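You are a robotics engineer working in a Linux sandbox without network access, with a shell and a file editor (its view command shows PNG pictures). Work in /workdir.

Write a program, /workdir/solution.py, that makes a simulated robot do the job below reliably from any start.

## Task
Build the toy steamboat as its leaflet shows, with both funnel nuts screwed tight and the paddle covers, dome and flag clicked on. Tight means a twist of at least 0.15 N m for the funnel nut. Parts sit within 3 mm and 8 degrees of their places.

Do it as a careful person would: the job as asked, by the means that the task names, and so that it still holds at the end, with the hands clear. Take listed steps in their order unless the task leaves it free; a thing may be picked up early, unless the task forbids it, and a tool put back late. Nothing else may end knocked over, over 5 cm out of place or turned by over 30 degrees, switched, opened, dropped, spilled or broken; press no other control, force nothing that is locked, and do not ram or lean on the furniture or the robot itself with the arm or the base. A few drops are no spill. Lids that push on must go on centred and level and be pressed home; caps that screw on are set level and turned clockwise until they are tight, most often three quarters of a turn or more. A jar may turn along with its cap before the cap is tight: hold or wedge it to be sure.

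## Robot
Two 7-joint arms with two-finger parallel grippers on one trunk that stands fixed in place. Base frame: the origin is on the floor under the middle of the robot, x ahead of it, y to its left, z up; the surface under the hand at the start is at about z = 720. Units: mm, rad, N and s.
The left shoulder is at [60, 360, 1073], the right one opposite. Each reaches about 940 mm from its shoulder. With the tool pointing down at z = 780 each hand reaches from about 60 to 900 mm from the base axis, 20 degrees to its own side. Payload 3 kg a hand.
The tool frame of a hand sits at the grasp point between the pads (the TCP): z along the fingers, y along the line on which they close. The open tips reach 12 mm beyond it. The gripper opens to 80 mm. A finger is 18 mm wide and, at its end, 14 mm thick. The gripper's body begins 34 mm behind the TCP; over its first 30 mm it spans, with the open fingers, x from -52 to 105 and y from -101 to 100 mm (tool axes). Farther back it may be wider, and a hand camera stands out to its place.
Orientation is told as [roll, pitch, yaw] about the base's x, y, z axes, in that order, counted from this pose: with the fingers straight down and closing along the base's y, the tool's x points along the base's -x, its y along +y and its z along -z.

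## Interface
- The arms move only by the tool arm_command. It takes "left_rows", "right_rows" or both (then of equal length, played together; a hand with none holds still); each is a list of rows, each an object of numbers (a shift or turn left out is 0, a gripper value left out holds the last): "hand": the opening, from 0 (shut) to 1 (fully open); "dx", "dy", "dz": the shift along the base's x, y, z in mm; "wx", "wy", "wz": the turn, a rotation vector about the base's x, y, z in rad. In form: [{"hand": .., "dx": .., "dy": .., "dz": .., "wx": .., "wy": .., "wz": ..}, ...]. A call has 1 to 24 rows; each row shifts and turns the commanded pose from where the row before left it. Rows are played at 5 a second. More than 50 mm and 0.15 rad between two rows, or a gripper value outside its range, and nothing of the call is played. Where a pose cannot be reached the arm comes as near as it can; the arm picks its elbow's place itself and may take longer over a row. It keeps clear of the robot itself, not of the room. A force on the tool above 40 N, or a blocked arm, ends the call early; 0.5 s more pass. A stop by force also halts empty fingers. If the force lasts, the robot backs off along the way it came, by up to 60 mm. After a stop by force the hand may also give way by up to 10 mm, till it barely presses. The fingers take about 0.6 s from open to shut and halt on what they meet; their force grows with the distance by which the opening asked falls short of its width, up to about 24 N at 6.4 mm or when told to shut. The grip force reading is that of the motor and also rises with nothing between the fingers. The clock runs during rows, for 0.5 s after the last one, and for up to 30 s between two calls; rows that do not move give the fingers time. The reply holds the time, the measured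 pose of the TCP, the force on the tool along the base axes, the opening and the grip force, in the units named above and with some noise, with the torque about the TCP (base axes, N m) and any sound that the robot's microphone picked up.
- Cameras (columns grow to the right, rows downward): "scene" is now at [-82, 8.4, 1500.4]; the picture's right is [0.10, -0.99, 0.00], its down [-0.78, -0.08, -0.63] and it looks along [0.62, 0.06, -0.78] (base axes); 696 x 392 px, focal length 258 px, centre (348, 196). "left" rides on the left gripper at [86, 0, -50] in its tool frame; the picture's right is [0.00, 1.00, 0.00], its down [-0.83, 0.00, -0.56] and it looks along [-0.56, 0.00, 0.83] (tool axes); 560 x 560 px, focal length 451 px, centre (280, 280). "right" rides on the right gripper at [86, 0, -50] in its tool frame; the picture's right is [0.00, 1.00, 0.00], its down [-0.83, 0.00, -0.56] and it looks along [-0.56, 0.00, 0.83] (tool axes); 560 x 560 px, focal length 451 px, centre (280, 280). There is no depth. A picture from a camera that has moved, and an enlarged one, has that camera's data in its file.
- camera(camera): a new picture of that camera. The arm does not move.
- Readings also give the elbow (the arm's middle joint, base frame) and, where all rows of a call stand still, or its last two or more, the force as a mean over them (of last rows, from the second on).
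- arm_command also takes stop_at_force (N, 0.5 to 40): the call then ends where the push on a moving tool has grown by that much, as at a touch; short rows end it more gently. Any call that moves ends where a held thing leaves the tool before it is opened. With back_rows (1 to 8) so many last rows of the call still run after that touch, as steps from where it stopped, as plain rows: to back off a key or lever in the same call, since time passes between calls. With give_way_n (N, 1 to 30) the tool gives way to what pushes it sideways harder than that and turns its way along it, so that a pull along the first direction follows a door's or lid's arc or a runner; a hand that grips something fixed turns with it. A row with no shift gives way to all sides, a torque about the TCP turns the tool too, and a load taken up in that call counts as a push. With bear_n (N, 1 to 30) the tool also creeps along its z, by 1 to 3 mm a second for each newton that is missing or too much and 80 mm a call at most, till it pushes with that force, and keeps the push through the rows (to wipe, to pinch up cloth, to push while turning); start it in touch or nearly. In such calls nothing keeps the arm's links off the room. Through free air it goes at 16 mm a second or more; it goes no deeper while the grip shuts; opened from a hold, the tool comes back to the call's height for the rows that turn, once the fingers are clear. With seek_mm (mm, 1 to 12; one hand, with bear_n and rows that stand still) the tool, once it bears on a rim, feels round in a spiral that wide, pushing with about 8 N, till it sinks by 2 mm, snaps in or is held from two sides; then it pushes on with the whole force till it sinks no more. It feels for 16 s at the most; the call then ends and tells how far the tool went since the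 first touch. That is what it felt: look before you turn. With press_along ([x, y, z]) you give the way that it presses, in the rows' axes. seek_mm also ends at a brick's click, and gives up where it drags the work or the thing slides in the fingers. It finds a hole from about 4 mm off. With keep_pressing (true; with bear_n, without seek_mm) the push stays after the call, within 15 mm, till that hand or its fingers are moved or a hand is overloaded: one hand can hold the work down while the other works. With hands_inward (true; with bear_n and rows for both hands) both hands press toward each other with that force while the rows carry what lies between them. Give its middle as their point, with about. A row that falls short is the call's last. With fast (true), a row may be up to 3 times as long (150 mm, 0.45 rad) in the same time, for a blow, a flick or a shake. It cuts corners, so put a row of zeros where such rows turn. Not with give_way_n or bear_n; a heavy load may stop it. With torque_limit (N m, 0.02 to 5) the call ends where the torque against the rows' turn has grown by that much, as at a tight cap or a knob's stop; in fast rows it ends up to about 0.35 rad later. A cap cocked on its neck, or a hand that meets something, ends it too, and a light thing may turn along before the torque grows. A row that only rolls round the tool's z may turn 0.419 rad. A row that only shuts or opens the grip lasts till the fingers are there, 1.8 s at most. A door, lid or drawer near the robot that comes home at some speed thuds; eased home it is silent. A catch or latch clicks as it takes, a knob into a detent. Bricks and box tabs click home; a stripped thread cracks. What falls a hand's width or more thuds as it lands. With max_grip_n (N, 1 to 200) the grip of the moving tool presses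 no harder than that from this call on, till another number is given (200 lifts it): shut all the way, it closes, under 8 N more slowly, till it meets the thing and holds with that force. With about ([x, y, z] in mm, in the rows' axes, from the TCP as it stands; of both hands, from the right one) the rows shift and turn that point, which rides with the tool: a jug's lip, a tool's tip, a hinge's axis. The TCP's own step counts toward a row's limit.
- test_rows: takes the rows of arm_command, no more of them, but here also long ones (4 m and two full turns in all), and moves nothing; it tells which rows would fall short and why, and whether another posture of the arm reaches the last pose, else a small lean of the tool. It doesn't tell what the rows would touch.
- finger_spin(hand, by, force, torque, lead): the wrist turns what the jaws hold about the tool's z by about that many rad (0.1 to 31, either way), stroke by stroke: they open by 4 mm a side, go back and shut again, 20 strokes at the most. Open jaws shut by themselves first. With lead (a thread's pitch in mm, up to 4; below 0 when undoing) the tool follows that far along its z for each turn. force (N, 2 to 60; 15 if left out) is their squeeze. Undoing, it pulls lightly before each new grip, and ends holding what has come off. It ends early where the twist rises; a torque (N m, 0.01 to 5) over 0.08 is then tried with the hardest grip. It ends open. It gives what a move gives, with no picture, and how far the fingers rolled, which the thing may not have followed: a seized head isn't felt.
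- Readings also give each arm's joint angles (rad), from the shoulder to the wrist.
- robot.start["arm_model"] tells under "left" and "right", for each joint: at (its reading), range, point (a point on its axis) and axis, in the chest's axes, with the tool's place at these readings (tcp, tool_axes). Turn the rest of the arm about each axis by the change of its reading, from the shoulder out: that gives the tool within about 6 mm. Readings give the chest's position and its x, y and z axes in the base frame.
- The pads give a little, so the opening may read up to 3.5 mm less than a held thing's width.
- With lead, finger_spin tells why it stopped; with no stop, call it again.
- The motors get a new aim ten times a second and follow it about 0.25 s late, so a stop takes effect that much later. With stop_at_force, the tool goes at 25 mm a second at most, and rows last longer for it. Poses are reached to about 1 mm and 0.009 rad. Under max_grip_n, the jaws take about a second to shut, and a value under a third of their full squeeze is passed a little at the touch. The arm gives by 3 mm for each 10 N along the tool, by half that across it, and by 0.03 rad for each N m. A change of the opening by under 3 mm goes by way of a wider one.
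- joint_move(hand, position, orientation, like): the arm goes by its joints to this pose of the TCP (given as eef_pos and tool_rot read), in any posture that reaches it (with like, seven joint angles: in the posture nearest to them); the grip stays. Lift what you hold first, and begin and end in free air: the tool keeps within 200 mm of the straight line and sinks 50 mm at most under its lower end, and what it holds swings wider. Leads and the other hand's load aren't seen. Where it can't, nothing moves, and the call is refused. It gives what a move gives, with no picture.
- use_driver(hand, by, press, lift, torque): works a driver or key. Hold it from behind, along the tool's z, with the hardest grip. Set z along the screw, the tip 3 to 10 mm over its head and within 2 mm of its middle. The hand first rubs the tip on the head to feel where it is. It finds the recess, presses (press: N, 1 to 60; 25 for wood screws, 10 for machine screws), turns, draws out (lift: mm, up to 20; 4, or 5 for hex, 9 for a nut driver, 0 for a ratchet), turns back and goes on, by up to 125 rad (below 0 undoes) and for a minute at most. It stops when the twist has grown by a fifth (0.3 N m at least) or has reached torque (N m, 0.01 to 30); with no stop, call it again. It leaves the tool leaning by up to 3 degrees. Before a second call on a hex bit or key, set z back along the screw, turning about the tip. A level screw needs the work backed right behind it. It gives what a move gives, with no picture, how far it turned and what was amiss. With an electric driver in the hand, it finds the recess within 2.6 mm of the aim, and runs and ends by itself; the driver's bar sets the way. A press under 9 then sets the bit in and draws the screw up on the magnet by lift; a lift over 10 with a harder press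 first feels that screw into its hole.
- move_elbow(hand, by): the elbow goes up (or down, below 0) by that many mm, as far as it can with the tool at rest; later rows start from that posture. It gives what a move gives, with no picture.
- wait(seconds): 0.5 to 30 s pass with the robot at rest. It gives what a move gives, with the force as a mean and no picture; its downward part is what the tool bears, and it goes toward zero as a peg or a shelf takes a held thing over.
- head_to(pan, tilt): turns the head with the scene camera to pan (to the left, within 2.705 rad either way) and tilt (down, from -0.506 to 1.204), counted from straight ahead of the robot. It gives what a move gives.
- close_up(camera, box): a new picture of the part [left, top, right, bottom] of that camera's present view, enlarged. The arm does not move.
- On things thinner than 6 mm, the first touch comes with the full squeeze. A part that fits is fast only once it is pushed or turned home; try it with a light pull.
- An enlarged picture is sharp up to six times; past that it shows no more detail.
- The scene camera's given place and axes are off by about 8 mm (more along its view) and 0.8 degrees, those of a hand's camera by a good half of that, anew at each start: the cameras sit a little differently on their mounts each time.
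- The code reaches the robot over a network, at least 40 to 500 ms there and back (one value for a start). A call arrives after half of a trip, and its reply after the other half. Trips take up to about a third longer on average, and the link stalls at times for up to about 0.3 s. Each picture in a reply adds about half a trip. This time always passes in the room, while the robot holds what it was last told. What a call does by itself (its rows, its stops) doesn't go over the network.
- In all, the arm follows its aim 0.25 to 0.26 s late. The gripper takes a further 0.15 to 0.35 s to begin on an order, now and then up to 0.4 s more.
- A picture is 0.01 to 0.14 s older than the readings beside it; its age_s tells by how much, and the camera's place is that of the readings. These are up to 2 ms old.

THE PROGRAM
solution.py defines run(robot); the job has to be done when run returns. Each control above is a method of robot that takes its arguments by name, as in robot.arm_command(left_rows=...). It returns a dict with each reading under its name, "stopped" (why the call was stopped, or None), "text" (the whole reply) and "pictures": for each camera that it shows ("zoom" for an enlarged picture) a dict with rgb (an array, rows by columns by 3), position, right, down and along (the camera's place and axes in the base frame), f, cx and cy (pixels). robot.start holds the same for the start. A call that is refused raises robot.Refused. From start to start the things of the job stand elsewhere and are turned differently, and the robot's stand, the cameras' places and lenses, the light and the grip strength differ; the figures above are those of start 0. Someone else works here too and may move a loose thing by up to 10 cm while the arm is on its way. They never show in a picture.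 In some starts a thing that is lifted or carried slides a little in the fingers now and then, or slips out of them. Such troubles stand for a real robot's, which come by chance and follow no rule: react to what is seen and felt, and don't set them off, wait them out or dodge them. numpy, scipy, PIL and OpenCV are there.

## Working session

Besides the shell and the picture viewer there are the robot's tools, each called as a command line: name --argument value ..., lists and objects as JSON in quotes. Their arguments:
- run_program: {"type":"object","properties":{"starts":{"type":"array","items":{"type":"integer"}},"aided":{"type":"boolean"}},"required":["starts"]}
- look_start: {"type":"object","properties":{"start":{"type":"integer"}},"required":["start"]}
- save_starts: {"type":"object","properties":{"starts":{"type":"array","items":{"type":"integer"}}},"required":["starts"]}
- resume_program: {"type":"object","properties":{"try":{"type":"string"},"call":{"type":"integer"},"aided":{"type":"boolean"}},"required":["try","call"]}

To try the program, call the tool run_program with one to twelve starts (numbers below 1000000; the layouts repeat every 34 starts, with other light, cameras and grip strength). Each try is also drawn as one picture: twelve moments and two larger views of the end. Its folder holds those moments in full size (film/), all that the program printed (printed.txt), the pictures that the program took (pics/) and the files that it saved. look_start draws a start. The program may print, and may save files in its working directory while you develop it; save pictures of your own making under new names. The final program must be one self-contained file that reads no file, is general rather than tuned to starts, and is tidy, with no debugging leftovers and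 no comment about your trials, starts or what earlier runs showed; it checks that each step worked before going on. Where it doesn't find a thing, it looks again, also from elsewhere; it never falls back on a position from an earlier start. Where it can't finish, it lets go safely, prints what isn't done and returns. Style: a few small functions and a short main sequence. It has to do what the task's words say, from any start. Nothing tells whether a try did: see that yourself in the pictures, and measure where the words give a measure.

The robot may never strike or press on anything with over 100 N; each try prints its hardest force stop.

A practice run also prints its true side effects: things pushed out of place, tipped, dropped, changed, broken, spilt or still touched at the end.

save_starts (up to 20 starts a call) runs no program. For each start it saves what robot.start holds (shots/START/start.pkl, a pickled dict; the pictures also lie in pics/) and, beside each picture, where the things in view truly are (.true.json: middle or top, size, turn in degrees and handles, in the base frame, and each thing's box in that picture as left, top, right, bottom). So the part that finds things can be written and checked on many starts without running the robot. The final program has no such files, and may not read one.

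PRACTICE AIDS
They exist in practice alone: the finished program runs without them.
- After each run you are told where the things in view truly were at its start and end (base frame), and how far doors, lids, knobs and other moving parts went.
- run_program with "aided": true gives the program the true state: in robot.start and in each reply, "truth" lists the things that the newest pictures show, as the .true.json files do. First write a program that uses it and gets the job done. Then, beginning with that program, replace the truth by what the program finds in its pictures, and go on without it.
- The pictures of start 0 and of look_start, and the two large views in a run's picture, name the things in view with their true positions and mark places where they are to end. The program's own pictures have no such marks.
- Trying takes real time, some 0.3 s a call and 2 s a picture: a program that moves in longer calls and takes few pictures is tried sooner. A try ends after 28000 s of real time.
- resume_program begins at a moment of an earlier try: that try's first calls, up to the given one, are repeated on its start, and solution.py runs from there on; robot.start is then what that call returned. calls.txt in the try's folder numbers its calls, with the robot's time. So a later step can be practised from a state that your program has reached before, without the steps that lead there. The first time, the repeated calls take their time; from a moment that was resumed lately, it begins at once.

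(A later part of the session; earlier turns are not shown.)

```bash
cd /workdir; cat src/f_job.py
```

```text
# ---------------------------------------------------------------- the table

@dataclass(eq=False)
class Part:
    kind: Kind
    T: np.ndarray
    seat: Seat = None  # once it is seen to sit there

    @property
    def middle(self):
        return apply(self.T, self.kind.shape.middle)


class Table:
    """What is known of the things on the table, and the looks that tell it."""

    def __init__(self, robot):
        frame = shift(600, 0, 764) @ turn("z", -90)
        self.robot, self.head = robot, Camera(robot, "scene", frame)
        self.arms = [Arm(robot, side, frame) for side in ("right", "left")]
        self.hull, self.parts, self.leaflet = Part(HULL, np.eye(4)), [], None
        self.busy = None  # the arm that is over the table
        self.held = self.grasp = self.width = None  # its part, its pose in the part's frame, the width it pinches

    def loose(self):
        return [part for part in self.parts if not part.seat]

    def missing(self, kind):
        return sum(seat.kind is kind for seat in SEATS) - sum(part.kind is kind for part in self.parts)

    def at(self, seat):
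        return self.hull.T @ seat.T

    def things(self, *but):
        parts = [(part.kind.shape, part.T) for part in (self.hull, *self.parts) if part not in but]
        return [(HOLDERS, np.eye(4))] + parts

    def cloud(self, *but):
        """Points on all that a hand must keep clear of; the leaflet gets a margin."""
        leaflet = apply(self.leaflet, LEAFLET.shape.cloud[::9] * [1.03, 1, 1] - [0, 7, 0])
        return np.concatenate([leaflet] + [apply(T, shape.cloud) for shape, T in self.things(*but)])

    def way(self, arm, goal, opening=None):
        load = apply(inv(self.grasp), self.held.kind.shape.cloud[::3]) if self.held else np.zeros((0, 3))
        return route(arm, goal, max(arm.opening, opening or 0), self.cloud(self.held), load)

    def unwind(self, arm, goal):
        """Takes a hand up, and by the joints to a goal, for an arm winds itself up as it follows rows."""
        way = self.way(arm, arm.home)
        arm.command(arm.rows(way if arm.reaches(*way) else [raised(arm.T, 220)], 45, 0.14))
        arm.swing(goal)

    def use(self, arm):
        """Makes room for an arm, or with None for the head's view."""
        if self.busy not in (None, arm):
            self.unwind(self.busy, self.busy.parking)
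        self.busy = arm

    def travel(self, arm, goal, opening=None):
        self.use(arm)
        if not arm.reaches(*(way := self.way(arm, goal, opening))):
            self.unwind(arm, arm.home)
            if not arm.manages(way := self.way(arm, goal, opening)):
                raise Trouble(f"the {arm.side} arm does not reach that far")
        arm.move(*way, opening=opening)

    def block(self, views, *but):
        """Tells the views which known things may hide others."""
        known = [(PLATE, np.eye(4)), (LEAFLET.shape, self.leaflet)] + self.things(*but)
        for view in views:
            view.blockers = [blocker for blocker in view.blockers if blocker[0] is FINGER] + known
        return views

    def look(self, arm):
        view = arm.camera.look()
        view.blockers = arm.fingers(self.width if self.held else 0)
        return view

    def look_from(self, arm, poses, opening=None):
        return [self.travel(arm, T, opening) or self.look(arm) for T in poses]

    def glance(self, arm, point, distance, yaw, tilt):
        """A hand's view of a point from about this side, or from the nearest side that its arm reaches."""
        poses = [(viewpoint(point, distance, yaw + a, tilt + b), abs(a) / 10 + b / 5)
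                 for a, b in product(range(-180, 180, 15), (0, 10, 20))]
        poses = [T for T, _ in sorted(poses, key=lambda option: arm.strain(option[0]) + option[1])]
        self.use(arm)
        return self.look_from(arm, [next(filter(arm.reaches, poses[:30]), poses[0])], opening=80)[0]

    def find_hull(self):
        for arm in self.arms:
            arm.move(arm.parking)
        self.robot.head_to(pan=0, tilt=0.8)
        head, wide = self.head, self.head.look()
        head.tint = np.full(3, 150 / np.median(wide.rgb.max(2)))
        for x, y in ((0, 0), (-300, 0), (300, 0), (0, -150), (0, 200)):
            view = head.close_up(wide, list(product((x - 400, x + 400), (y - 220, y + 230), [-15])))
            spots = [pose(view.ground(pixel, 0)) for _, _, pixel in strongest(seeds(view, HULL))[:3]]
            found = [recognise(view, HULL, [T @ turn("z", a) @ shift(-40) for a in range(0, 360, 12)]) for T in spots]
            if found and strongest(found)[0][0] > 0.35:
                break
        else:
            raise Trouble("the hull is not in sight")
        head.frame = head.frame @ strongest(found)[0][1]
        head.calibrate([view], FIXTURES, (6, 4, 3, 2, 1.2, 1))
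        head.balance([view])
        for arm in self.arms:
            arm.camera.frame = head.frame
        view = head.close_up(wide, list(product((-400, 450), (60, 330), (TABLE, 120))))
        stands = [shift(x, 150, TABLE) @ turn("z", a) for a in range(-28, 29, 4) for x in (-40, 80)]
        self.leaflet = recognise(view, LEAFLET, stands, (2, 2, 0.01, 0.01, 0.01, 1))[1]
        self.leaflet[1, 3] = max(self.leaflet[1, 3], 122)  # It stands clear of the board.

    def calibrate(self, arm):
        """Shows the hull to a hand's camera from several sides."""
        camera, views, offsets = arm.camera, [], []
        for x, distance, yaw, tilt in ((40, 340, 5, 35), (20, 290, 80, 50), (40, 320, 165, 20), (20, 230, 90, 10)):
            views.append(self.glance(arm, (x, 0, 0), distance, 90 - arm.sign * yaw, tilt))
            offsets.append((arm.reading @ CAMERA_IN_HAND - views[-1].told)[:3, 3])
        camera.offset = np.mean(offsets, 0)
        self.block(views, self.hull)
        _, T = fit(views[:1], HULL.shape, np.eye(4), (20, 14, 10, 7, 5), (25, 25, 10, 0.01, 0.01, 0.03))
        camera.frame = camera.frame @ T
        arm.sight = camera.calibrate(views, HULL.shape, (8, 6, 4, 3, 1.5, 0.8, 0.5, 0.4))
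        camera.balance(self.block(views))

    def collect(self, views):
        """Finds the loose parts anew in these views; those on the hull and those that they don't show are kept."""
        old = [part for part in self.loose() if floor_under(part.middle[None])[0] < 0]
        self.parts = [part for part in self.parts if part not in old]
        for kind in SEARCH_ORDER:
            if missing := self.missing(kind):
                self.parts += [Part(kind, T) for _, T in search(self.block(views), kind, missing)]
        for part in old:
            if self.missing(part.kind) and all(norm(part.middle - other.middle) > 20 for other in self.loose()):
                self.parts.append(part)

    def survey(self):
        """Looks the table over with the head's camera."""
        self.use(None)
        wide = self.head.look()
        self.collect([self.head.close_up(wide, list(product((x, x + 380), (y, y + 290), (TABLE, -10))))
                      for x in (-470, -160, 150) for y in (-310, -70)])

    def sweep(self):
        """Looks the table over with the hands' cameras."""
        self.collect([self.glance(self.arms[x < 0], (x, y, BOARD), 340, 90, 15)
                      for x, y in product((350, 130, -90, -310), (-180, 70))])

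    def refit(self, views, part):
        """Brings a loose part's pose up to date from near views; raises if the part is not there."""
        arm, found = self.busy, locate(self.block(views, part), part.kind, part.T)
        if found is None:  # It has been moved, or something is in the way of a view.
            views = views + self.look_from(arm, [lookout(arm, part.middle, arm.opening, self.cloud(), tilts=[8])])
            found = locate(self.block(views, part), part.kind, part.T)
        if found is None:
            self.parts.remove(part)
            raise Trouble(f"the {part.kind.name} is no longer where it was")
        sunk = -clearance(apply(found, part.kind.shape.corners))
        part.T = shift(z=sunk if 0 < sunk < 4 else 0) @ found

    def follow_hull(self, views):
        """Sees where the hull, which has some play in its cradle, has got to with all that sits on it."""
        freedom = (1, 1, 0.05, 1e-4, 1e-4, 0.006)
        self.hull.T = fit(self.block(views, self.hull), HULL.shape, self.hull.T, (2, 1.2, 0.8, 0.5), freedom)[1]
        for part in self.parts:
            part.T = self.at(part.seat) if part.seat else part.T

    def inspect(self, views, part, seat):
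        """Sees whether a part sits in its seat; raises, with its pose brought up to date, if not."""
        self.follow_hull(views)
        shape, end = part.kind.shape, self.at(seat)
        support, T = fit(self.block(views, part), shape, end, (1.5, 0.8, 0.5), (1, 1, 1, 0.02, 0.02, 0.05))
        better, U = strongest(pin_down(views, shape, start) for start in (T, part.T))[0]
        part.T, part.seat = U if better > max(support + 0.04, 0.35) else T, None
        if max(support, better) < 0.22:
            self.refit(views, part)
        if astray(part.kind, part.T, end) > (2 if seat.fastening else 1):
            raise Trouble(f"the {part.kind.name} does not sit right")
        part.T, part.seat = end, seat


# ---------------------------------------------------------------- the job

@dataclass
class Plan:
    """An arm takes a part that lies at `start` and sets it down in a seat or aside; take and put are its poses."""
    arm: Arm
    width: float
    start: np.ndarray
    take: np.ndarray
    put: np.ndarray
    seat: Seat


class Job(Table):
    """The steps that are done on the table."""

    def open_seats(self):
        return [seat for seat in SEATS if all(part.seat is not seat for part in self.parts)]

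    def tried(self, step, *arguments):
        """Does a step; if it meets trouble, tells that and returns None."""
        try:
            return step(*arguments)
        except (Trouble, self.robot.Refused) as trouble:
            print(trouble)

    def plan(self, part, seat, *gone):
        """The easiest way to take a part to its seat or, with no seat, to stand it on a free spot; or None."""
        kind, best, cheapest, cloud = part.kind, None, np.inf, self.cloud(part, *gone)
        here, there = near(cloud, part.T), near(cloud, seat.T) if seat else free_spots(self.arms, kind, cloud)
        flips = [part.T, part.T @ about(kind.shape.middle, turn("x", 180))][:1 + kind.flips]
        starts = [T for flip in flips for T in twins(kind, flip)]
        for (cost, grasp, width), arm in product(grasps(kind), self.arms):
            cost += 0.3 * (arm is not self.busy) + 12 * max(0, 0.55 - arm.sight)
            if cost > cheapest or seat and seat.fastening == "screw" and grasp[2, 2] < 0.999:
                continue
            take, start, rise = best_hold(arm, grasp, width, starts, here, 4, cheapest - cost)
            if start is None:
                continue
            hand, limit = shift(z=rise) @ start @ grasp, cheapest - cost - take
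            grasp = inv(start) @ hand
            if seat:
                put, end, rise = best_hold(arm, grasp, width, twins(kind, self.at(seat)), there, seat.slide, limit)
            else:
                (put, end), rise = best_rest(arm, kind, grasp, width, there, cloud, limit), 0
            if end is not None:
                cheapest, best = cost + take + put, Plan(arm, width, start, hand, shift(z=rise) @ end @ grasp, seat)
        return best

    def approach(self, part, seat):
        """Brings a hand over a part and sees it from there; returns the plan, or None if no grasp has room."""
        seen = []
        for _ in range(12):
            plan = seat and self.plan(part, seat) or self.plan(part, None)
            if not plan and seen:
                return None
            arm = plan.arm if plan else self.arms[int(part.middle[0] < 20)]
            opening = jaws(plan.take, plan.width, self.cloud(part)) if plan else 80
            hover = plan.take @ shift(z=50) if plan else lookout(arm, part.middle, opening, self.cloud())
            if arm in seen and (apart(arm.T, hover) < 18 or seen.count(arm) > 1):
                self.travel(arm, hover, opening)
                return plan
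            self.use(arm)
            if arm.wound and not seen:
                self.unwind(arm, arm.home)
            side = lookout(arm, part.middle, opening, self.cloud(), hover)
            stages = [[hover, plan.take], [raised(plan.take, 90), raised(plan.put, 130), plan.put]] if plan else []
            if arm.manages([side], *stages):
                self.refit(self.look_from(arm, [side, hover], opening), part)
                seen.append(arm)
        raise Trouble(f"no hand gets over the {part.kind.name}")

    def in_the_way(self, part):
        """The loose neighbour, if any, that leaves no room round a part."""
        others = sorted(self.loose(), key=lambda other: norm(other.middle - part.middle))[1:4]
        if self.plan(part, None, *others):
            return next((other for other in others if self.plan(part, None, other)), others[0])

    def drag(self, part):
        """Draws a part for which no grasp has room toward free space, under the fingertips."""
        cloud, points = self.cloud(part), apply(part.T, part.kind.shape.cloud)
        top, way = points[points[:, 2] > points[:, 2].max() - 2].mean(0), pose(way_out(points, cloud))
        hands = [pose(top) @ turn("yz", (lean, a)) @ shift(z=12) for a in range(0, 360, 30) for lean in (0, 25)]
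        arm, hand = min(product(self.arms, hands), key=lambda option: option[0].strain(option[1]) -
                        min(gap(option[1], 0, cloud), gap(way @ option[1], 0, cloud), 8))
        self.travel(arm, shift(z=35) @ hand, opening=0)
        if not arm.feel(shift(z=-8) @ hand, 3, mm=2.5):
            raise Trouble(f"the fingers did not meet the {part.kind.name}")
        arm.command(arm.rows([way @ arm.T], 3, 0.05), bear_n=4, press_along=[0, 0, -1])
        arm.ease()
        arm.move(shift(z=40) @ arm.T)
        part.T = way @ part.T

    def take(self, part, plan):
        arm, hand, opening = plan.arm, plan.take, plan.arm.opening
        if (arm.centre(hand @ shift(z=30)) or arm.centre(hand)) and apart(arm.T, hand) > 3:
            arm.refused.append(hand)
            raise Trouble(f"the hand met something on its way to the {part.kind.name}")
        # The jaws will centre the part and square it.
        self.grasp = inv(plan.start) @ hand @ nudge(step_of(inv(hand) @ arm.T) * [1, 0, 1, 0, 1, 0])
        arm.grip(0)
        if not -5 < arm.opening - plan.width < 2.5 or arm.feel(shift(z=35) @ arm.T, 7, mm=5) and arm.opening > 3:
            arm.grip(opening)
            raise Trouble(f"the {part.kind.name} could not be picked up")
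        self.held, self.width = part, plan.width
        self.check_jaws()

    def check_jaws(self):
        if self.busy.opening < max(self.width - 9, 0.6 * self.width):
            part, self.held = self.held, None
            self.parts.remove(part)
            raise Trouble(f"the {part.kind.name} slipped out of the fingers")

    def check_grasp(self):
        """Sees how the held part now sits between the fingers, and where the hull is under it."""
        self.check_jaws()
        arm, part = self.busy, self.held
        views = self.block([self.look(arm)], part)
        self.grasp = grasp_seen(views[0], part.kind, arm.T, self.grasp)
        part.T = arm.T @ inv(self.grasp)
        self.follow_hull(views)

    def hover(self, seat):
        """Carries the held part to just over its seat; returns its pose in the seat and how high to let it go."""
        arm = self.busy
        for count in range(5):
            ends, cloud = twins(seat.kind, self.at(seat)), near(self.cloud(self.held), seat.T)
            _, end, rise = best_hold(arm, self.grasp, self.width, ends, cloud, seat.slide + 2)
            off_axis = self.grasp[2, 2] < 0.996 or norm(self.grasp[:2, 3]) > 2.5
            if end is None or off_axis and seat.fastening == "screw":
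                raise Trouble(f"the {seat.kind.name} sits askew in the fingers")
            over = shift(z=max(seat.lead, rise) + 16) @ end @ self.grasp
            if count and apart(arm.T, over) < 7:
                return end, rise
            self.travel(arm, over)
            self.check_grasp()
        raise Trouble(f"the {seat.kind.name} keeps shifting in the fingers")

    def lower(self, seat, end, rise):
        """Feels the held part on to its mate and down; returns whether it went in."""
        arm, home = self.busy, end @ self.grasp
        enough = home[2, 3] + {"screw": 12.2, "click": 3.2, "": rise + 2.5}[seat.fastening]
        arm.centre(shift(z=max(seat.lead + 3, rise)) @ home)
        for may_seek in (True, False):
            while (before := arm.T[2, 3]) > enough or before > home[2, 3] + rise + 1 and not seat.fastening:
                arm.feel(shift(z=rise or -3) @ home, 5, mm=2.5)
                self.check_jaws()
                if arm.T[2, 3] > before - 1:
                    break
            if arm.T[2, 3] < enough:
                return True
            if may_seek:
                arm.seek()
                home[:2, 3] = arm.T[:2, 3]
        return False

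    def click(self):
        """Presses the held part home; returns whether it is fast."""
        arm = self.busy
        for force in (12, 22):
            arm.feel(shift(z=-16) @ arm.T, force, mm=1.5)
            if "snap" in arm.heard:
                return True
        return arm.feel(shift(z=8) @ arm.T, 4, mm=1.5)

    def screw(self, seat):
        """Turns the held nut down its stud; returns whether it came tight."""
        tight = any(self.busy.screw() for _ in range(6))
        self.grasp = inv(self.at(seat)) @ self.busy.T
        return tight

    def let_go(self):
        """Opens the jaws and draws the hand back gently."""
        arm, part, self.held = self.busy, self.held, None
        part.T = arm.T @ inv(self.grasp)
        arm.grip(jaws(arm.T, self.width, self.cloud(part)))
        arm.feel(arm.T @ shift(z=20), 6, mm=3)
        arm.move(arm.T @ shift(z=30))

    def mount(self, seat):
        """Puts the held part in its seat, fastens it and sees that it sits right."""
        arm, part = self.busy, self.held
        for _ in range(3):
            arm.heard = ""
            end, rise = self.hover(seat)
            if self.lower(seat, end, rise) and (seat.fastening != "click" or self.click()):
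                break
            arm.feel(shift(z=end[2, 3] + seat.lead + 10 - (arm.T @ inv(self.grasp))[2, 3]) @ arm.T, 12)
        else:
            raise Trouble(f"the {part.kind.name} does not go home")
        slack = seat.fastening == "screw" and not self.screw(seat)
        self.let_go()
        views = [self.look(arm)] + self.look_from(arm, [lookout(arm, part.middle, arm.opening, self.cloud(), arm.T)])
        if slack:
            self.refit(views, part)
            raise Trouble(f"the {part.kind.name} does not come tight")
        self.inspect(views, part, seat)

    def set_aside(self):
        """Stands the held part on a free spot or, failing that, lowers it where it is."""
        arm, part, cloud = self.busy, self.held, self.cloud(self.held)
        _, end = best_rest(arm, part.kind, self.grasp, self.width, free_spots(self.arms, part.kind, cloud), cloud)
        if end is not None:
            self.tried(self.travel, arm, shift(z=25) @ end @ self.grasp)
        self.check_jaws()
        arm.feel(shift(z=TABLE - arm.T[2, 3]) @ arm.T, 4, mm=2.5)
        self.let_go()

    def recover(self):
        """Gets the busy hand empty and clear of things after a trouble."""
        if self.busy:
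            self.busy.ease()
            self.busy.feel(raised(self.busy.T, min(self.busy.T[2, 3] + 40, 120)), 10, mm=5)
        if self.held:
            self.check_jaws()
            self.set_aside()

    def advance(self, seat):
        """Mounts a part in the seat, or else stands it or what is in its way elsewhere; raises at a trouble."""
        parts = [part for part in self.loose() if part.kind is seat.kind]
        if not parts:
            raise Trouble(f"the {seat.kind.name} is not in sight")
        part = min(parts, key=lambda part: norm(part.middle - seat.T[:3, 3]))
        plan, other = self.approach(part, seat), None
        if not plan and (other := self.in_the_way(part)):
            plan = self.approach(other, None)
        if not plan:
            self.drag(part)
        else:
            self.take(other or part, plan)
            self.mount(seat) if plan.seat else self.set_aside()
        return True

    def place(self, seat):
        """Gets a part into a seat, looking the table over after each trouble; returns whether it sits there."""
        looks = cycle([self.survey, self.survey, self.sweep])
        for arm in self.arms:
            arm.refused = []
        for _ in range(14):
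            if not self.tried(self.advance, seat):
                self.tried(self.recover)
                self.tried(next(looks))
            if seat not in self.open_seats():
                return True
        return False

    def review(self):
        """Looks once more at the parts that nothing holds down; returns whether they all still sit."""
        arm = max(self.arms, key=lambda arm: arm.sight)
        views = [self.glance(arm, (50, 0, 30), 290, yaw, 30) for yaw in (55, 125)]
        for part in [part for part in self.parts if part.kind in (DUCK, DOME, FLAG, BUOYS[-1])]:
            self.tried(self.inspect, views, part, part.seat)
        return not self.open_seats()

    def build(self):
        self.find_hull()
        self.survey()
        for arm in self.arms:
            self.calibrate(arm)
        for _ in range(2):
            if not all(map(self.place, self.open_seats())) or self.review():
                break


def run(robot):
    job = Job(robot)
    job.tried(job.build)
    if job.held:
        job.tried(job.recover)
    job.tried(job.use, None)
    left = [seat.kind.name for seat in job.open_seats()]
    print("Not done: " + ", ".join(left) if left else "The steamboat is built.")
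```

```bash
cd /workdir; cat dev/hook.py; cat dev/pl.py; cat dev/mc.py; cat /tmp/t17.py; cat /tmp/t9.py; cat /tmp/t10.py; ls dev runs
```

```text
# ================================================================ DEV HOOK (not part of the final program)
import pickle as _pk, time as _tm, traceback as _tb, os as _os, sys as _sy
np.set_printoptions(suppress=True, precision=1, linewidth=200)
import builtins as _b
def print(*a, **k):
    if "file" in k: return _b.print(*a, **k)
    _b.print("PRINT", *a, file=_LOG, flush=True); _NP[0] += 1
    if _NP[0] <= 5 or str(a[0])[:4] in ('Not ', 'The '): _b.print(*[str(x)[:90] for x in a], **k)
_LOG, _IMS, _N, _NP = open("log.txt", "w"), [], [0], [0]
def _p(*a):
    print(*a, file=_LOG, flush=True)
def _f(T):
    l = np.degrees(lean_of(T)); return "[%.1f %.1f %.1f | %.1f %.1f %.0f]" % (*T[:3, 3], *l[:2], np.degrees(np.arctan2(T[1, 0] - T[0, 1], T[0, 0] + T[1, 1])))
def _draw(views, shape, T, text, size=200):
    ims = []
    for v in views:
        im = np.ascontiguousarray(v.rgb[:, :, ::-1]); U = v.outline(shape, T, 120)[1]
        C = v.pixel(apply(T, shape.corners)); c = (C.max(0) + C.min(0)) / 2; h = min((C.max(0) - C.min(0)).max() * .7, 330); o = c - h; k = size / (2 * h)
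        im = cv2.warpAffine(im, np.array([[k, 0, -k * o[0]], [0, k, -k * o[1]]]), (size, size), flags=cv2.INTER_AREA)
        for u in (U - o) * k: cv2.circle(im, tuple(np.round(u * 8).astype(int)), 5, (0, 255, 0), -1, cv2.LINE_AA, 3)
        t = "%d %s" % (len(_IMS), text)
        cv2.putText(im, t, (2, 12), 0, .42, (0, 0, 0), 3); cv2.putText(im, t, (2, 12), 0, .42, (0, 255, 255), 1); ims.append(im)
    _IMS.append(0); cv2.imwrite("o%03d.jpg" % (len(_IMS) - 1), np.hstack(ims)); return "img %d" % (len(_IMS) - 1)
_SH = {id(k.shape): k.name for k in SEARCH_ORDER + [LEAFLET, HULL]}; _SH[id(FINGER)] = "finger"; _SH[id(PLATE)] = "plate"; _SH[id(HOLDERS)] = "holders"
def _case(what, views, **k):
    vs = [dict(png=cv2.imencode(".png", v.rgb)[1], told=v.told, f=v.told_f, centre=v.centre, cam=(v.camera.frame, v.camera.mount, v.camera.lens, v.camera.tint, v.camera.offset),
               blockers=[(_SH[id(s)], T) for s, T in v.blockers]) for v in views]
    _pk.dump(dict(what=what, views=vs, **k), open("case%03d.pkl" % len(_IMS), "wb"))
_DROP, _DROPPED = [False], set()
class _Spy:
    def __init__(s, robot): s.r = robot; s.start = robot.start; s.Refused = robot.Refused; s.job = None
    def __getattr__(s, name):
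        def call(**kw):
            drop = False
            if _DROP[0] and name == "arm_command" and len(kw) == 1 and s.job.held and _sy._getframe(4).f_code.co_name == "hover" and s.job.held.kind.name not in _DROPPED and s.job.held.kind.name not in globals().get("_SPARE", ()):
                key = next(iter(kw)); rows = kw[key]
                if len(rows) > 6:
                    _DROPPED.add(s.job.held.kind.name); drop = True
                    rows = [{k: v for k, v in r.items() if k != "hand"} for r in rows[:5]] + [{}, {}, {"hand": 0}, {}, {}]
                    rows[1]["hand"] = min((s.job.width + 14) / 80, 1); kw = {key: rows}; _p("TEST DROP", s.job.held.kind.name)
            r = getattr(s.r, name)(**kw); _N[0] += 1
            if drop: r = dict(r, stopped="test drop")
            if name in ("camera", "close_up", "head_to"):
                if r.get("heard"): _p("   HEARD", r["heard"])
                return r
            if name == "test_rows":
                for k in r:
                    if "fall short" in k: _p("   #%d test_rows" % _N[0], k, str(r[k])[:140])
                return r
            side = kw.get("hand") or ("left" if "left_rows" in kw else "right")
            arm = [a for a in s.job.arms if a.side == side][0]; T = inv(arm.camera.frame) @ hand_pose(r, side)
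            opts = " ".join("%s=%s" % (k[:4], v) for k, v in kw.items() if not k.endswith("_rows") and k not in ("hand", "press_along", "position", "orientation", "like"))
            if name == "joint_move" or name == "arm_command" and len(kw[side + "_rows"]) > 6: opts += " q" + str(np.array(r[side + "_joint angles"]))
            extra = {k: v for k, v in r.items() if "mean force" not in k and k not in s.start and k not in ("pictures", "truth") and "joints allow" not in k and "arm_model" != k and not k.startswith("stopped")}
            held = " part " + _f(T @ inv(s.job.grasp)) if s.job.held else " " + _f(T)
            st = (r["stopped"] or "").replace("the force on the tool changed by as much as was asked; the commanded pose now lies on the row's line, as far along as the tool got", "TOUCH").replace("stopped in row", "row")
            _p("   #%d %.0fs %s %s%s F%s o%.1f" % (_N[0], r["time_s"], side[0], name if name != "arm_command" else len(kw[side + "_rows"]), held, np.array(r[side + "_force"]) @ arm.camera.frame[:3, :3], r[side + "_opening"]),
               opts, st[:140], extra or "")
            return r
        return call
def _sup(vs, kind, T): return "sup %.2f sc %s" % (fit(vs, kind.shape, T, (.5,), [.1] * 3 + [.001] * 3)[0], " ".join("%.2f" % score(v, kind, T)[0] for v in vs))
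_locate, _grasp_seen, _inspect, _collect, _calibrate = locate, grasp_seen, Table.inspect, Table.collect, Table.calibrate
def locate(views, kind, T):
    U = _locate(views, kind, T); _case("locate", views, kind=kind.name, T=T, out=U); V = T if U is None else U
    _p(" refit", kind.name, "LOST" if U is None else "", _f(V), "moved", norm(apply(T - V, kind.shape.middle)).round(1), _sup(views, kind, V), _draw(views, kind.shape, V, "see " + kind.name)); return U
def grasp_seen(view, kind, hand, grasp):
    g = _grasp_seen(view, kind, hand, grasp); T = hand @ inv(g); _case("grasp", [view], kind=kind.name, hand=hand, grasp=grasp, out=g)
    _p(" in hand", kind.name, "slip", _f(inv(g) @ grasp), _sup([view], kind, T), _draw([view], kind.shape, T, "held")); return g
def _new_inspect(self, views, part, seat):
    T0 = part.T
    try: _inspect(self, views, part, seat)
    finally:
        end = self.at(seat); self.block(views, part); _case("inspect", views, kind=part.kind.name, T=T0, end=end)
        s, U = pin_down(views, part.kind.shape, end)
        _p(" INSPECT", part.kind.name, "OK" if part.seat else "BAD " + _f(part.T), "off", apply(U - end, part.kind.shape.middle), "astray %.2f" % astray(part.kind, U, end), _sup(views, part.kind, U), _draw(views, part.kind.shape, U if part.seat else part.T, "set"))
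_follow, _plan = Table.follow_hull, Job.plan
def _new_follow(self, views):
    _follow(self, views); T = self.hull.T; _p(" hull %.1f %.1f %.1f %.2f" % (*T[:3, 3], np.degrees(np.arctan2(T[1, 0], T[0, 0]))))
def _new_plan(self, part, seat, *gone):
    t = _tm.process_time(); p = _plan(self, part, seat, *gone)
    _p(" plan", part.kind.name, "seat" if seat else "aside", [g.kind.name for g in gone] or "", "%s take %s put %s w%.0f" % (p.arm.side, _f(p.take), _f(p.put), p.width) if p else "NONE", "%.1fs" % (_tm.process_time() - t)); return p
Table.follow_hull, Job.plan = _new_follow, _new_plan
def _new_collect(self, views):
    _collect(self, views); _case("collect", views, kind="hull"); _IMS.append(0)
    _p("survey %d:" % (len(_IMS) - 1), "; ".join("%s %d %d t%d" % (p.kind.name.split()[-1] if "buoy" not in p.kind.name else p.kind.name[:6], *p.middle[:2], angle(p.T[:3, 2], UP)) for p in self.parts if not p.seat), "MISSING", [k.name for k in SEARCH_ORDER if self.missing(k)])
def _new_calibrate(self, arm):
    _calibrate(self, arm); c = arm.camera; _p("leaflet", _f(self.leaflet), "calib", arm.side, "%.2f" % arm.sight, _f(c.frame), step_of(c.mount)[:3], "%.4f" % c.lens, c.tint.round(2).tolist())
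Table.inspect, Table.collect, Table.calibrate = _new_inspect, _new_collect, _new_calibrate
def _state(job):
    cam = lambda c: (c.frame, c.mount, c.lens, c.tint, c.offset)
    return dict(head=cam(job.head), arms=[(cam(a.camera), a.sight) for a in job.arms], leaflet=job.leaflet, hull=job.hull.T, busy=job.busy and job.busy.side,
                parts=[(p.kind.name, p.T, p.seat and SEATS.index(p.seat)) for p in job.parts])
def _load(job, st):
    job.head.frame, job.head.mount, job.head.lens, job.head.tint, job.head.offset = st["head"]
    for a, (c, q) in zip(job.arms, st["arms"]):
        a.camera.frame, a.camera.mount, a.camera.lens, a.camera.tint, a.camera.offset = c; a.sight = q
        if a.side == st["busy"]: job.busy = a
    job.leaflet = st["leaflet"]; job.hull.T = st.get("hull", np.eye(4))
    job.parts = [Part([k for k in SEARCH_ORDER if k.name == n][0], T, None if s is None or s is False else SEATS[s]) for n, T, s in st["parts"]]
_init, _place, _run = Job.__init__, Job.place, run
def _new_init(self, robot):
    _init(self, robot); robot.job = self
def _new_place(self, seat):
    k = SEATS.index(seat)
    if k < _FROM or k >= _TO or _ONLY and k not in _ONLY: return True
    _p("== seat", k, seat.kind.name, "after call", _N[0], "cpu %.0f" % _tm.process_time()); _pk.dump(_state(self), open("state%02d.pkl" % k, "wb"))
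    ok = _place(self, seat)
    if not ok: _p("FAILED seat", k); _b.print("FAILED", k); _FAILED.append(k)
    return ok or len(_FAILED) < 4
_FAILED, _ONLY, _review = [], [], Job.review
Job.review = lambda self: True if _FAILED or _ONLY or _FROM or _TO < 19 else _review(self)
Job.__init__, Job.place = _new_init, _new_place
def run(robot):
    global _FROM, _TO
    _ONLY.extend(globals().get("_SPANS", {}).get(robot.start["right_eef_pos"][0], ()))
    _DROP[0] = robot.start["right_eef_pos"][0] in globals().get("_TORTURE", ())
    if _STATE:
        import base64
        Table.find_hull = lambda self: _load(self, _pk.loads(base64.b64decode(_STATE)))
        Table.calibrate = lambda self, arm: None
        real = Table.survey
        def once(self): Table.survey = real
        Table.survey = once
    try:
        _run(_Spy(robot))
    except Exception:
        _p(_tb.format_exc()); _b.print(_tb.format_exc()[-150:])
    _p("end cpu %.0f" % _tm.process_time())
exec(open('/workdir/dev/cases.py').read())
class R0:
    start=pickle.load(open('/workdir/shots/0/start.pkl','rb'))
    class Refused(Exception): pass
def load(run,k):
    st=pickle.load(open('/workdir/runs/%s/state%02d.pkl'%(run,k),'rb')); job=Job(R0)
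    for a,(c,q) in zip(job.arms,st['arms']):
        a.camera.frame,a.camera.mount,a.camera.lens,a.camera.tint,a.camera.offset=c; a.sight=q; a.reading=a.camera.frame@a.home
    job.leaflet=st['leaflet']; job.parts=[Part(KINDS[n],T,None if s is None or s is False else SEATS[s]) for n,T,s in st['parts']]
    return job
def lay(k,xy,R):
    c=apply(R,k.shape.corners); m=apply(R,k.shape.middle)
    return shift(xy[0]-m[0],xy[1]-m[1],floor_under(np.array([[*xy,0]]))[0]-c[:,2].min())@R
def chain_plan(job,part,seat,verbose=True):
    out=[]; t=time.process_time()
    for n in range(4):
        p=job.plan(part,seat) or job.plan(part,None)
        if not p: out.append('NONE'); break
        out.append('%s %s %.0f>%.0f'%('seat' if p.seat else 'aside',p.arm.side[0],angle(UP,p.take[:3,2]),angle(UP,p.put[:3,2])))
        if p.seat: break
        end=p.put@inv(inv(p.start)@p.take); tilt=angle(UP,end[:3,2]); out[-1]+=' t%.0f'%tilt
        # let it settle on the nearest stable side
        lean=lean_of(end); spare=(norm(lean)+np.pi/4)%(np.pi/2)-np.pi/4
        R=nudge(np.r_[0,0,0,-spare*unit(lean)])@pose(R=end[:3,:3]); part.T=lay(part.kind,apply(end,part.kind.shape.middle)[:2],R)
    return ' | '.join(out)+'  %.1fs'%(time.process_time()-t)
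exec(open('/workdir/dev/pl.py').read())
rng=np.random.default_rng(int(sys.argv[1])); tend=time.time()+float(sys.argv[2]); only=[int(a) for a in sys.argv[3:]]
TIP={FLAG:32,FUNNEL:34,BALLAST:50,HOUSE:40,DUCK:28,NUT:62,MAST:8,DOME:65,COVER:55,CABIN:60,ROOF:80}
def att(k):
    o=[('up',np.eye(4))] if k not in (MAST,) else []
    if k is WHEEL: o=[('edge',ON_EDGE),('flat',turn('x',15))]
    if k in (BALLAST,FUNNEL,HOUSE,NUT,MAST,COVER): o+=[('side',ON_EDGE)]*2
    if k is FLAG: o+=[('side',turn('zx',(r,90))) for r in (14,166)]
    if k is DUCK: o+=[('side',turn('zx',(r,88))) for r in (0,180,30,150,270)]
    if k in (DOME,COVER,CABIN): o+=[('over',turn('x',180))]
    return o[rng.integers(len(o))]
def settle(k,end):
    tilt=angle(UP,end[:3,2]); lean=unit(lean_of(end))
    goal=90 if k is WHEEL and abs(tilt-90)<20 else 15 if k is WHEEL else 0 if tilt<TIP.get(k,70) else 180 if tilt>180-TIP.get(k,70) and (k.flips or k in (DOME,COVER,CABIN)) or k is DOME else 90
    R=nudge(np.r_[0,0,0,np.radians(goal-tilt)*lean])@pose(R=end[:3,:3])
    if k is FLAG and goal==90: R=turn('z',np.degrees(np.arctan2(R[1,2],R[0,2]))+90)@turn('zx',(rng.choice([14,166]),90))
    return lay(k,apply(end,k.shape.middle)[:2],R)
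while time.time()<tend:
    n=rng.choice(only or [0,1,3,4,5,6,7,9,11,12,13,14,15,16]); run=rng.choice(['019_start0','019_start6','019_start14','019_start18']); job=load(run,n); seat=SEATS[n]; k=seat.kind
    H=[(678,145),(528,-5),(678,-5),(528,145),(578,45),(628,95)][rng.integers(6)]
    for a in job.arms: a.camera.frame=shift(*H,764.4)@turn('z',-90); a.reading=a.camera.frame@a.home; a.sight=.6
    part=min((p for p in job.loose() if p.kind is k),key=lambda p:norm(p.middle-seat.T[:3,3])); name,A=att(k); tree=cKDTree(job.cloud(part)); p0=part.middle[:2]
    for _ in range(200):
        xy=p0+(seat.T[:2,3]-p0)*rng.uniform(0,.6)+rng.normal(0,30,2); T=lay(k,xy,turn('z',rng.uniform(0,360))@A); P=apply(T,k.shape.cloud)
        if tree.query(P)[0].min()>3 and np.ptp(floor_under(P))==0 and floor_under(P)[0]<=BOARD and xy[1]>-270: break
    else: continue
    part.T=T; out=[]; t=time.process_time(); ok=False
    for step in range(7):
        p=job.plan(part,seat) or job.plan(part,None); q=part
        if not p and (o:=job.in_the_way(part)): p,q=job.plan(o,None),o
        if not p:
            part.T=pose(way_out(apply(part.T,k.shape.cloud),job.cloud(part)))@part.T; out.append('drag'); continue
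        if p.seat: out.append('seat %s %.0f>%.0f'%(p.arm.side[0],angle(UP,p.take[:3,2]),angle(UP,p.put[:3,2]))); ok=True; break
        end=p.put@inv(inv(p.start)@p.take); out.append('%s %s %.0f>%.0f t%.0f'%('aside' if q is part else 'away',p.arm.side[0],angle(UP,p.take[:3,2]),angle(UP,p.put[:3,2]),angle(UP,end[:3,2]))); q.T=settle(q.kind,end)
    print('OK  ' if ok else 'FAIL',len(out),n,k.name,name,run[9:],H,xy.round().astype(int),' | '.join(out),'%.0fs'%(time.process_time()-t),flush=True)
exec(open('/workdir/dev/pl.py').read())
job=load('019_start18',15); p=[p for p in job.loose() if p.kind is FLAG][0]
for a in job.arms: a.camera.frame=shift(528,-5,764.4)@turn('z',-90); a.reading=a.camera.frame@a.home
print([(q.kind.name,q.middle.round()) for q in job.loose()])
for w in range(0,360,45):
  for roll in (14,166):
    p.T=lay(FLAG,(215,10),turn('zxz',(roll,90,w))); out=[]
    for n in range(6):
        q=job.plan(p,None)
        if q: out.append('t%.0f'%angle(UP,(q.put@inv(inv(q.start)@q.take))[:3,2])); break
        p.T=pose(way_out(apply(p.T,FLAG.shape.cloud),job.cloud(p)))@p.T; out.append(str(p.middle[:2].round()))
    print(w,roll,*out,flush=True)
exec(open('/workdir/dev/pl.py').read())
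import re
for run in sys.argv[1:]:
    log=open('/workdir/runs/%s/log.txt'%run).read()
    c=next(cases(run,['collect']))
    job=load(run,0); job.parts=[]
    t=time.process_time(); job.collect(c['views'])
    print(run,'%.0fs'%(time.process_time()-t))
    print('  old',re.search(r'^survey \d+: (.*)$',log,re.M).group(1))
    print('  new',"; ".join("%s %d %d t%d" % (p.kind.name.split()[-1] if "buoy" not in p.kind.name else p.kind.name[:6], *p.middle[:2], angle(p.T[:3, 2], UP)) for p in job.parts),[k.name for k in SEARCH_ORDER if job.missing(k)],flush=True)
exec(open('/workdir/dev/cases.py').read())
n=0
for c in cases(sys.argv[1],['locate']):
    U=locate(c['views'],c['kind'],c['T']); V=c['out']; n+=1; k=c['kind']
    if (U is None)!=(V is None) or U is not None and (norm(apply(U-V,k.shape.middle))>1 or angle(U[:3,2],V[:3,2])>3):
        print(c['run'],c['n'],k.name,'old',None if V is None else fm(V),'new',None if U is None else fm(U),flush=True)
print(n,'cases')
dev:
ba.py
brief.py
c1.py
c2.py
c3.py
c4.py
cases.py
eng.py
fix.py
fix2.py
h1.py
hook.py
hull0.pkl
k1.py
lib.py
lm.py
mc.py
meas.py
mock.py
ov.sh
p1.py
p2.py
parts0.pkl
pl.py
probe1.py
s1.py
s2.py
s3.py
s4.py
s5.py
sub.py
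t1.py
t2.py
t3.py
t4.py
t5.py
t6.py
w1.py
xbase.py

runs:
002_start1
003_start0
004_start0
005_start0
006_start0
007_start0
008_start10
008_start14
008_start19
008_start6
009_start0
010_start34
010_start35
010_start36
010_start37
010_start38
010_start39
010_start41
010_start42
010_start43
010_start45
011_start0
012_start0
012_start1
012_start2
012_start3
013_start0
013_start1
013_start2
013_start3
013_start4
013_start5
013_start7
014_start1
014_start2
014_start3
014_start4
014_start5
014_start7
015_start7
016_start7
017_start0
017_start14
017_start19
017_start3
017_start4
017_start6
018_start4
019_start0
019_start13
019_start14
019_start18
019_start19
019_start6
020_start1
020_start10
020_start11
020_start13
020_start19
020_start2
```

```bash
cd /workdir; cat dev/mock.py; cat dev/brief.py; cat dev/ov.sh; cat dev/sub.py
```

```text
"""Offline smoke test: python dev/mock.py [seed] [first last] ; runs solution.py (dev build) on a crude kinematic world in /tmp/mock."""
import os,sys,pickle,time,glob
os.environ['OMP_NUM_THREADS']='1'
seed=int(sys.argv[1]) if len(sys.argv)>1 else 0
os.makedirs('/tmp/mock%d'%seed,exist_ok=True); os.chdir('/tmp/mock%d'%seed); [os.remove(f) for f in glob.glob('*')]
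exec(open('/workdir/solution.py').read())
if len(sys.argv)>3: _FROM,_TO=int(sys.argv[2]),int(sys.argv[3])
TROUBLE=os.environ.get('TROUBLE','')
rng=np.random.default_rng(seed)
COL=dict(yellow=(225,170,40),orange=(225,110,35),brown=(105,62,36),red=(180,45,45),green=(30,100,50),blue=(60,100,180),teal=(70,135,170),purple=(115,60,150),black=(35,35,35),white=(235,233,228),paper=(220,218,210),steel=(190,190,190),deck=(225,195,145),wood=(180,135,85),grey=(135,135,135),hand=(50,45,45))
F=shift(628,95.5,764.4)@turn('z',-90); CAM=CAMERA_IN_HAND@turn('x',180)@turn('z',-90)
KINDS={k.name:k for k in SEARCH_ORDER}
TAB=Shape(box(-520,560,-290,380,TABLE-5,TABLE,'wood'))
class Mock:
    class Refused(Exception): pass
    def __init__(s):
        s.parts=[[KINDS[n],T] for n,T in pickle.load(open('/workdir/dev/parts0.pkl','rb'))]
        for p in s.parts:
            if p[0] is WHEEL: p[1]=min(WHEEL.homes,key=lambda h:norm((h-p[1])[:3,3]))
            elif p[0] is COVER and p[1][0,3]>-260: p[1]=shift(-190,-20,BOARD)
            elif p[0] is NUT and p[1][2,2]<.95: p[1]=shift(160,-130,BOARD)
            elif p[0] is BUOYS[1]: p[1]=shift(437,-186,TABLE)
            if 'lie' in TROUBLE and p[0] in (BALLAST,FUNNEL,HOUSE,DUCK,FLAG): p[1]=s.lay(p[0],p[1][:2,3]+[0,30*(p[1][1,3]<-240)])
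        s.hand={'left':shift(592,315,981),'right':shift(521,-120,1013)}; s.open={'left':80,'right':80}; s.held={}; s.t=0; s.fast=set()
        st=pickle.load(open('/workdir/shots/0/start.pkl','rb')); s.start=s.reply()
        s.head=pose((-82,0,1500),np.array([[0,-1,0],[-np.sin(.8),0,-np.cos(.8)],[np.cos(.8),0,-np.sin(.8)]]).T)
    def lay(s,k,xy):
        R=turn('zxz',(rng.choice([90,270]) if k.spins else 0,90,rng.uniform(0,360))); c=apply(R,k.shape.corners); m=apply(R,k.shape.middle)
        return shift(xy[0]-m[0],xy[1]-m[1],floor_under(np.array([[*xy,0]]))[0]-c[:,2].min())@R
    def reply(s,stopped=None,text=''):
        r=dict(time_s=s.t,stopped=stopped,text=text,pictures={})
        for h,T in s.hand.items():
            r.update({h+'_eef_pos':list(T[:3,3]),h+'_tool_rot':list(Rotation.from_matrix(T[:3,:3]).as_euler('xyz')),h+'_opening':s.open[h],h+'_force':[0,0,0.],h+'_wrist_torque':[0,0,0.],h+'_joint angles':[0,0,rng.choice([0,1.]),0,0,0,0.]})
        return r
    def head_to(s,pan,tilt): return s.reply()
    def wait(s,seconds): return s.reply()
    def test_rows(s,**k): return dict(text='',stopped=None,pictures={})
    def seat(s,p):
        c=[q for q in SEATS if q.kind is p[0] and norm((q.T-p[1])[:2,3])<2.5 or q.kind is p[0] and norm((apply(q.T,q.kind.shape.middle)-apply(p[1],q.kind.shape.middle))[:2])<2.5]
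        return c[0] if c else None
    def over(s,p):
        q=s.seat(p); c=apply(p[1],p[0].shape.corners)
        if q: return c[:,2].min()-apply(q.T,p[0].shape.corners)[:,2].min()
        return c[:,2].min()-floor_under(c.mean(0)[None])[0] if p[0] is not WHEEL else 9
    def jaws(s,h,o):
        H=inv(F)@s.hand[h]
        if h in s.held:
            if o<s.open[h]+1: return
            p=s.held.pop(h)[0]; p[1]=shift(z=-s.over(p))@p[1]
        if o<s.open[h]:
            for p in s.parts:
                c=apply(inv(H)@p[1],p[0].shape.cloud); c=c[(abs(c[:,0])<9)&(c[:,2]>-12)&(c[:,2]<6)&(abs(c[:,1])<s.open[h]/2+.5)]
                if len(c) and np.ptp(c[:,1])>o:
                    G=shift(y=-(c[:,1].max()+c[:,1].min())/2)@inv(H)@p[1]; s.held[h]=[p,G]; p[1]=H@G; o=np.ptp(c[:,1])-.3; break
        s.open[h]=o
    def arm_command(s,left_rows=None,right_rows=None,**o):
        h='left' if left_rows else 'right'; rows=left_rows or right_rows; assert 0<len(rows)<=24; s.t+=.5; text=''
        for r in rows:
            d=np.array([r.get(k,0) for k in('dx','dy','dz','wx','wy','wz')]); assert norm(d[:3])<=50 and norm(d[3:])<=.15,r; s.t+=.2
            T=s.hand[h]; s.hand[h]=pose(T[:3,3]+d[:3],nudge(d)[:3,:3]@T[:3,:3])
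            if 'hand' in r: assert 0<=r['hand']<=1; s.jaws(h,r['hand']*80)
            if h in s.held:
                p,G=s.held[h]
                if 'slide' in TROUBLE and norm(d[:2])>15 and rng.random()<.06: G=s.held[h][1]=shift(z=-rng.uniform(0,3))@turn('y',rng.normal(0,6))@G; _p('MOCK slide')
                p[1]=inv(F)@s.hand[h]@G
                if 'drop' in TROUBLE and norm(d[:2])>15 and rng.random()<.04 and p[0] not in (WHEEL,COVER,ROOF,CABIN) and p[1][1,3]<-110:
                    s.held.pop(h); s.open[h]=0; p[1]=s.lay(p[0],p[1][:2,3]) if p[0].shape.corners[:,2].max()>20 else shift(*p[1][:2,3],floor_under(p[1][None,:3,3])[0]); _p('MOCK drop'); return s.reply('the held thing left the tool')
                q=s.seat(p); stop=0
                if q and q.fastening=='screw' and id(p) not in s.fast: stop=6
                if d[2]<0 and s.over(p)<stop:
                    s.hand[h]=shift(z=stop-s.over(p))@s.hand[h]; p[1]=inv(F)@s.hand[h]@G
                    return dict(s.reply('force'),**({'heard':'snap'} if q and q.fastening=='click' and o.get('stop_at_force',0)>10 else {}))
            elif 'move' in TROUBLE and norm(d[:2])>15 and rng.random()<.01:
                p=[p for p in s.parts if not s.seat(p) and not p[0].homes]
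                if p: p=p[rng.integers(len(p))]; U=shift(*rng.normal(0,40,2))@p[1]
                if p and U[1,3]>-260 and U[1,3]<-110 and all(norm((U-q[1])[:2,3])>70 for q in s.parts if q is not p): p[1]=U; p[1]=shift(z=-s.over(p))@U; _p('MOCK move',p[0].name)
        return s.reply(text=text)
    def joint_move(s,hand,position,orientation,like):
        s.hand[hand]=pose(position,Rotation.from_euler('xyz',orientation).as_matrix()); s.t+=3
        if hand in s.held: p,G=s.held[hand]; p[1]=inv(F)@s.hand[hand]@G
        return s.reply()
    def finger_spin(s,hand,**o):
        if hand in s.held:
            p=s.held[hand][0]; s.hand[hand]=shift(z=-s.over(p))@s.hand[hand]; s.jaws(hand,s.open[hand]+8)
        return s.reply('the twist at the wrist rose to the torque asked for')
    def render(s,name,box=None):
        T,f,c,size=(s.head,258,np.array([348,196.]),np.array([696,392])) if name=='scene' else (s.hand[name]@CAM,451,np.array([280,280.]),np.array([560,560]))
        if box:
            assert 0<=box[0]<box[2]<=size[0] and 0<=box[1]<box[3]<=size[1]
            k=700/max(box[2]-box[0],box[3]-box[1]); f*=k; c=(c-box[:2])*k; size=np.round(np.subtract(box[2:],box[:2])*k).astype(int)
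        E=inv(F)@T; items=[(TAB,np.eye(4)),(FIXTURES,np.eye(4)),(LEAFLET.shape,shift(-13,136,TABLE))]+[(k.shape,U) for k,U in s.parts]
        if name!='scene': items+=[(FINGER,inv(F)@s.hand[name]@turn('z',a)@shift(y=s.open[name]/2)) for a in(0,180)]
        W,H=size*2; im=np.full((H,W,3),170,np.uint8); Z=np.zeros((H,W),np.float32)
        for sh,U in items:
            m=sh.facing((inv(U)@E)[:3,3]); Q=apply(inv(E)@U,sh.faces[m]); N=sh.normals[m]@U[:3,:3].T
            for q,n,pt in zip(Q,N,sh.paints[m]):
                nn=np.cross(q[1]-q[0],q[2]-q[0]); nn/=nn@q[0]
                if q[:,2].min()<8:
                    out=[]
                    for a,b in zip(q,np.roll(q,-1,0)):
                        if a[2]>=8: out.append(a)
                        if (a[2]>=8)!=(b[2]>=8): out.append(a+(b-a)*(8-a[2])/(b[2]-a[2]))
                    if len(out)<3: continue
                    q=np.array(out)
                u=(q[:,:2]/q[:,2:]*f+c)*2-.5; lo=np.maximum(np.floor(u.min(0)),0).astype(int); hi=np.minimum(np.ceil(u.max(0))+1,[W,H]).astype(int)
                if (hi<=lo).any(): continue
                x,y=np.arange(lo[0],hi[0],dtype=np.float32)[None],np.arange(lo[1],hi[1],dtype=np.float32)[:,None]
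                mask=np.ones((len(y),x.shape[1]),bool)
                for a,b in zip(u,np.roll(u,-1,0)): mask&=np.float32(b[0]-a[0])*(y-np.float32(a[1]))<=np.float32(b[1]-a[1])*(x-np.float32(a[0]))+1e-3
                z=np.float32(nn[0]/f)*((x+.5)/2-np.float32(c[0]))+np.float32(nn[1]/f)*((y+.5)/2-np.float32(c[1]))+np.float32(nn[2]); Zs=Z[lo[1]:hi[1],lo[0]:hi[0]]
                mask&=z>Zs; Zs[mask]=z[mask]; im[lo[1]:hi[1],lo[0]:hi[0]][mask]=np.array(COL[pt])*(.72+.28*n[2]+.08*n[0])
        rgb=cv2.resize(im,tuple(size),interpolation=cv2.INTER_AREA)
        return dict(rgb=rgb,position=T[:3,3]+(name!='scene')*np.array([1,.5,-1]),right=T[:3,0],down=T[:3,1],along=T[:3,2],f=f,cx=c[0],cy=c[1])
    def camera(s,camera): return dict(pictures={camera:s.render(camera)})
    def close_up(s,camera,box): return dict(pictures={'zoom':s.render(camera,box)})
m=Mock(); t=time.time(); run(m)
print('mock: %.0fs real, %.0fs sim; not seated:'%(time.time()-t,m.t),[p[0].name for p in m.parts if not m.seat(p) or abs(m.over(p))>1])
import sys,re
prev={}
for l in open('/workdir/runs/%s/log.txt'%sys.argv[1]):
    l=l.rstrip()
    if l.startswith('   #') or l.startswith(' hull') or 'test drop' in l or 'slipped out' in l and 0: continue
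    if l.startswith('survey'):
        head,body=l.split(': ',1); body,miss=body.split(' MISSING'); cur=[x.split() for x in body.split('; ') if x]
        ch=[' '.join(c) for c in cur if not any(p[0]==c[0] and abs(int(p[1])-int(c[1]))+abs(int(p[2])-int(c[2]))<8 and abs(int(p[3][1:])-int(c[3][1:]))<20 for p in prev)]
        if prev: l=head+': '+'; '.join(ch)+' MISS'+miss
        prev=cur
    if len(sys.argv)<3 and (l.startswith(' in hand') or l.startswith(' plan') or l.startswith('leaflet') or l.startswith(' refit') and 'LOST' not in l): continue
    print(l[:190])
#!/bin/bash
# ov.sh RUN n n n ... -> m.png of overlays
cd /workdir; python - "$@" <<'P'
import sys,cv2,numpy as np,os
d=sys.argv[1] if os.path.isdir(sys.argv[1]) else 'runs/'+sys.argv[1]
ims=[]
for n in sys.argv[2:]:
    i=cv2.imread('%s/o%03d.jpg'%(d,int(n)))
    if i is not None: ims+=[i[:,k:k+200] for k in range(0,i.shape[1],200)]
c=min(6,len(ims)); h,w=200,200
M=np.zeros((-(-len(ims)//c)*h,c*w,3),np.uint8)
for k,i in enumerate(ims): M[k//c*h:k//c*h+h,k%c*w:k%c*w+w]=i
cv2.imwrite('m.png',M)
P
def sub(f,*pairs):
    s=open('/workdir/src/'+f).read()
    for a,b in pairs:
        assert s.count(a)==1,(f,a,s.count(a)); s=s.replace(a,b)
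    open('/workdir/src/'+f,'w').write(s)
```

```bash
cd /workdir; export OMP_NUM_THREADS=1; (python /tmp/t9.py 019_start0 019_start6 019_start14 019_start18 019_start19 019_start13 020_start1 020_start2 020_start10 > /tmp/t9.out 2>&1 &) ; timeout 500 python /tmp/t17.py; cat /tmp/t9.out
```

```text
[('orange lifebuoy', array([ 266., -140.,  -29.])), ('white lifebuoy', array([373., -86., -38.])), ('purple lifebuoy', array([ 141., -128.,  -30.])), ('flag', array([246.,  59., -23.]))]
0 14 [192. -29.] [158. -58.] [116. -73.] t19
0 166 [223. -34.] [188. -63.] t19
45 14 t25
45 166 [223. -34.] t25
90 14 t25
90 166 t43
135 14 [238. -29.] t25
135 166 t25
180 14 [223. -34.] [181. -50.] [138. -65.] [104. -94.] [  69. -123.] t43
180 166 [192. -29.] [158. -58.] [116. -73.] t56
225 14 [223. -34.] [181. -50.] t56
225 166 [207. -34.] t19
270 14 [207. -34.] t32
270 166 t38
315 14 t38
315 166 [238. -29.] [195. -44.] [161. -73.] [116. -73.] [  81. -102.] [  47. -131.]
```

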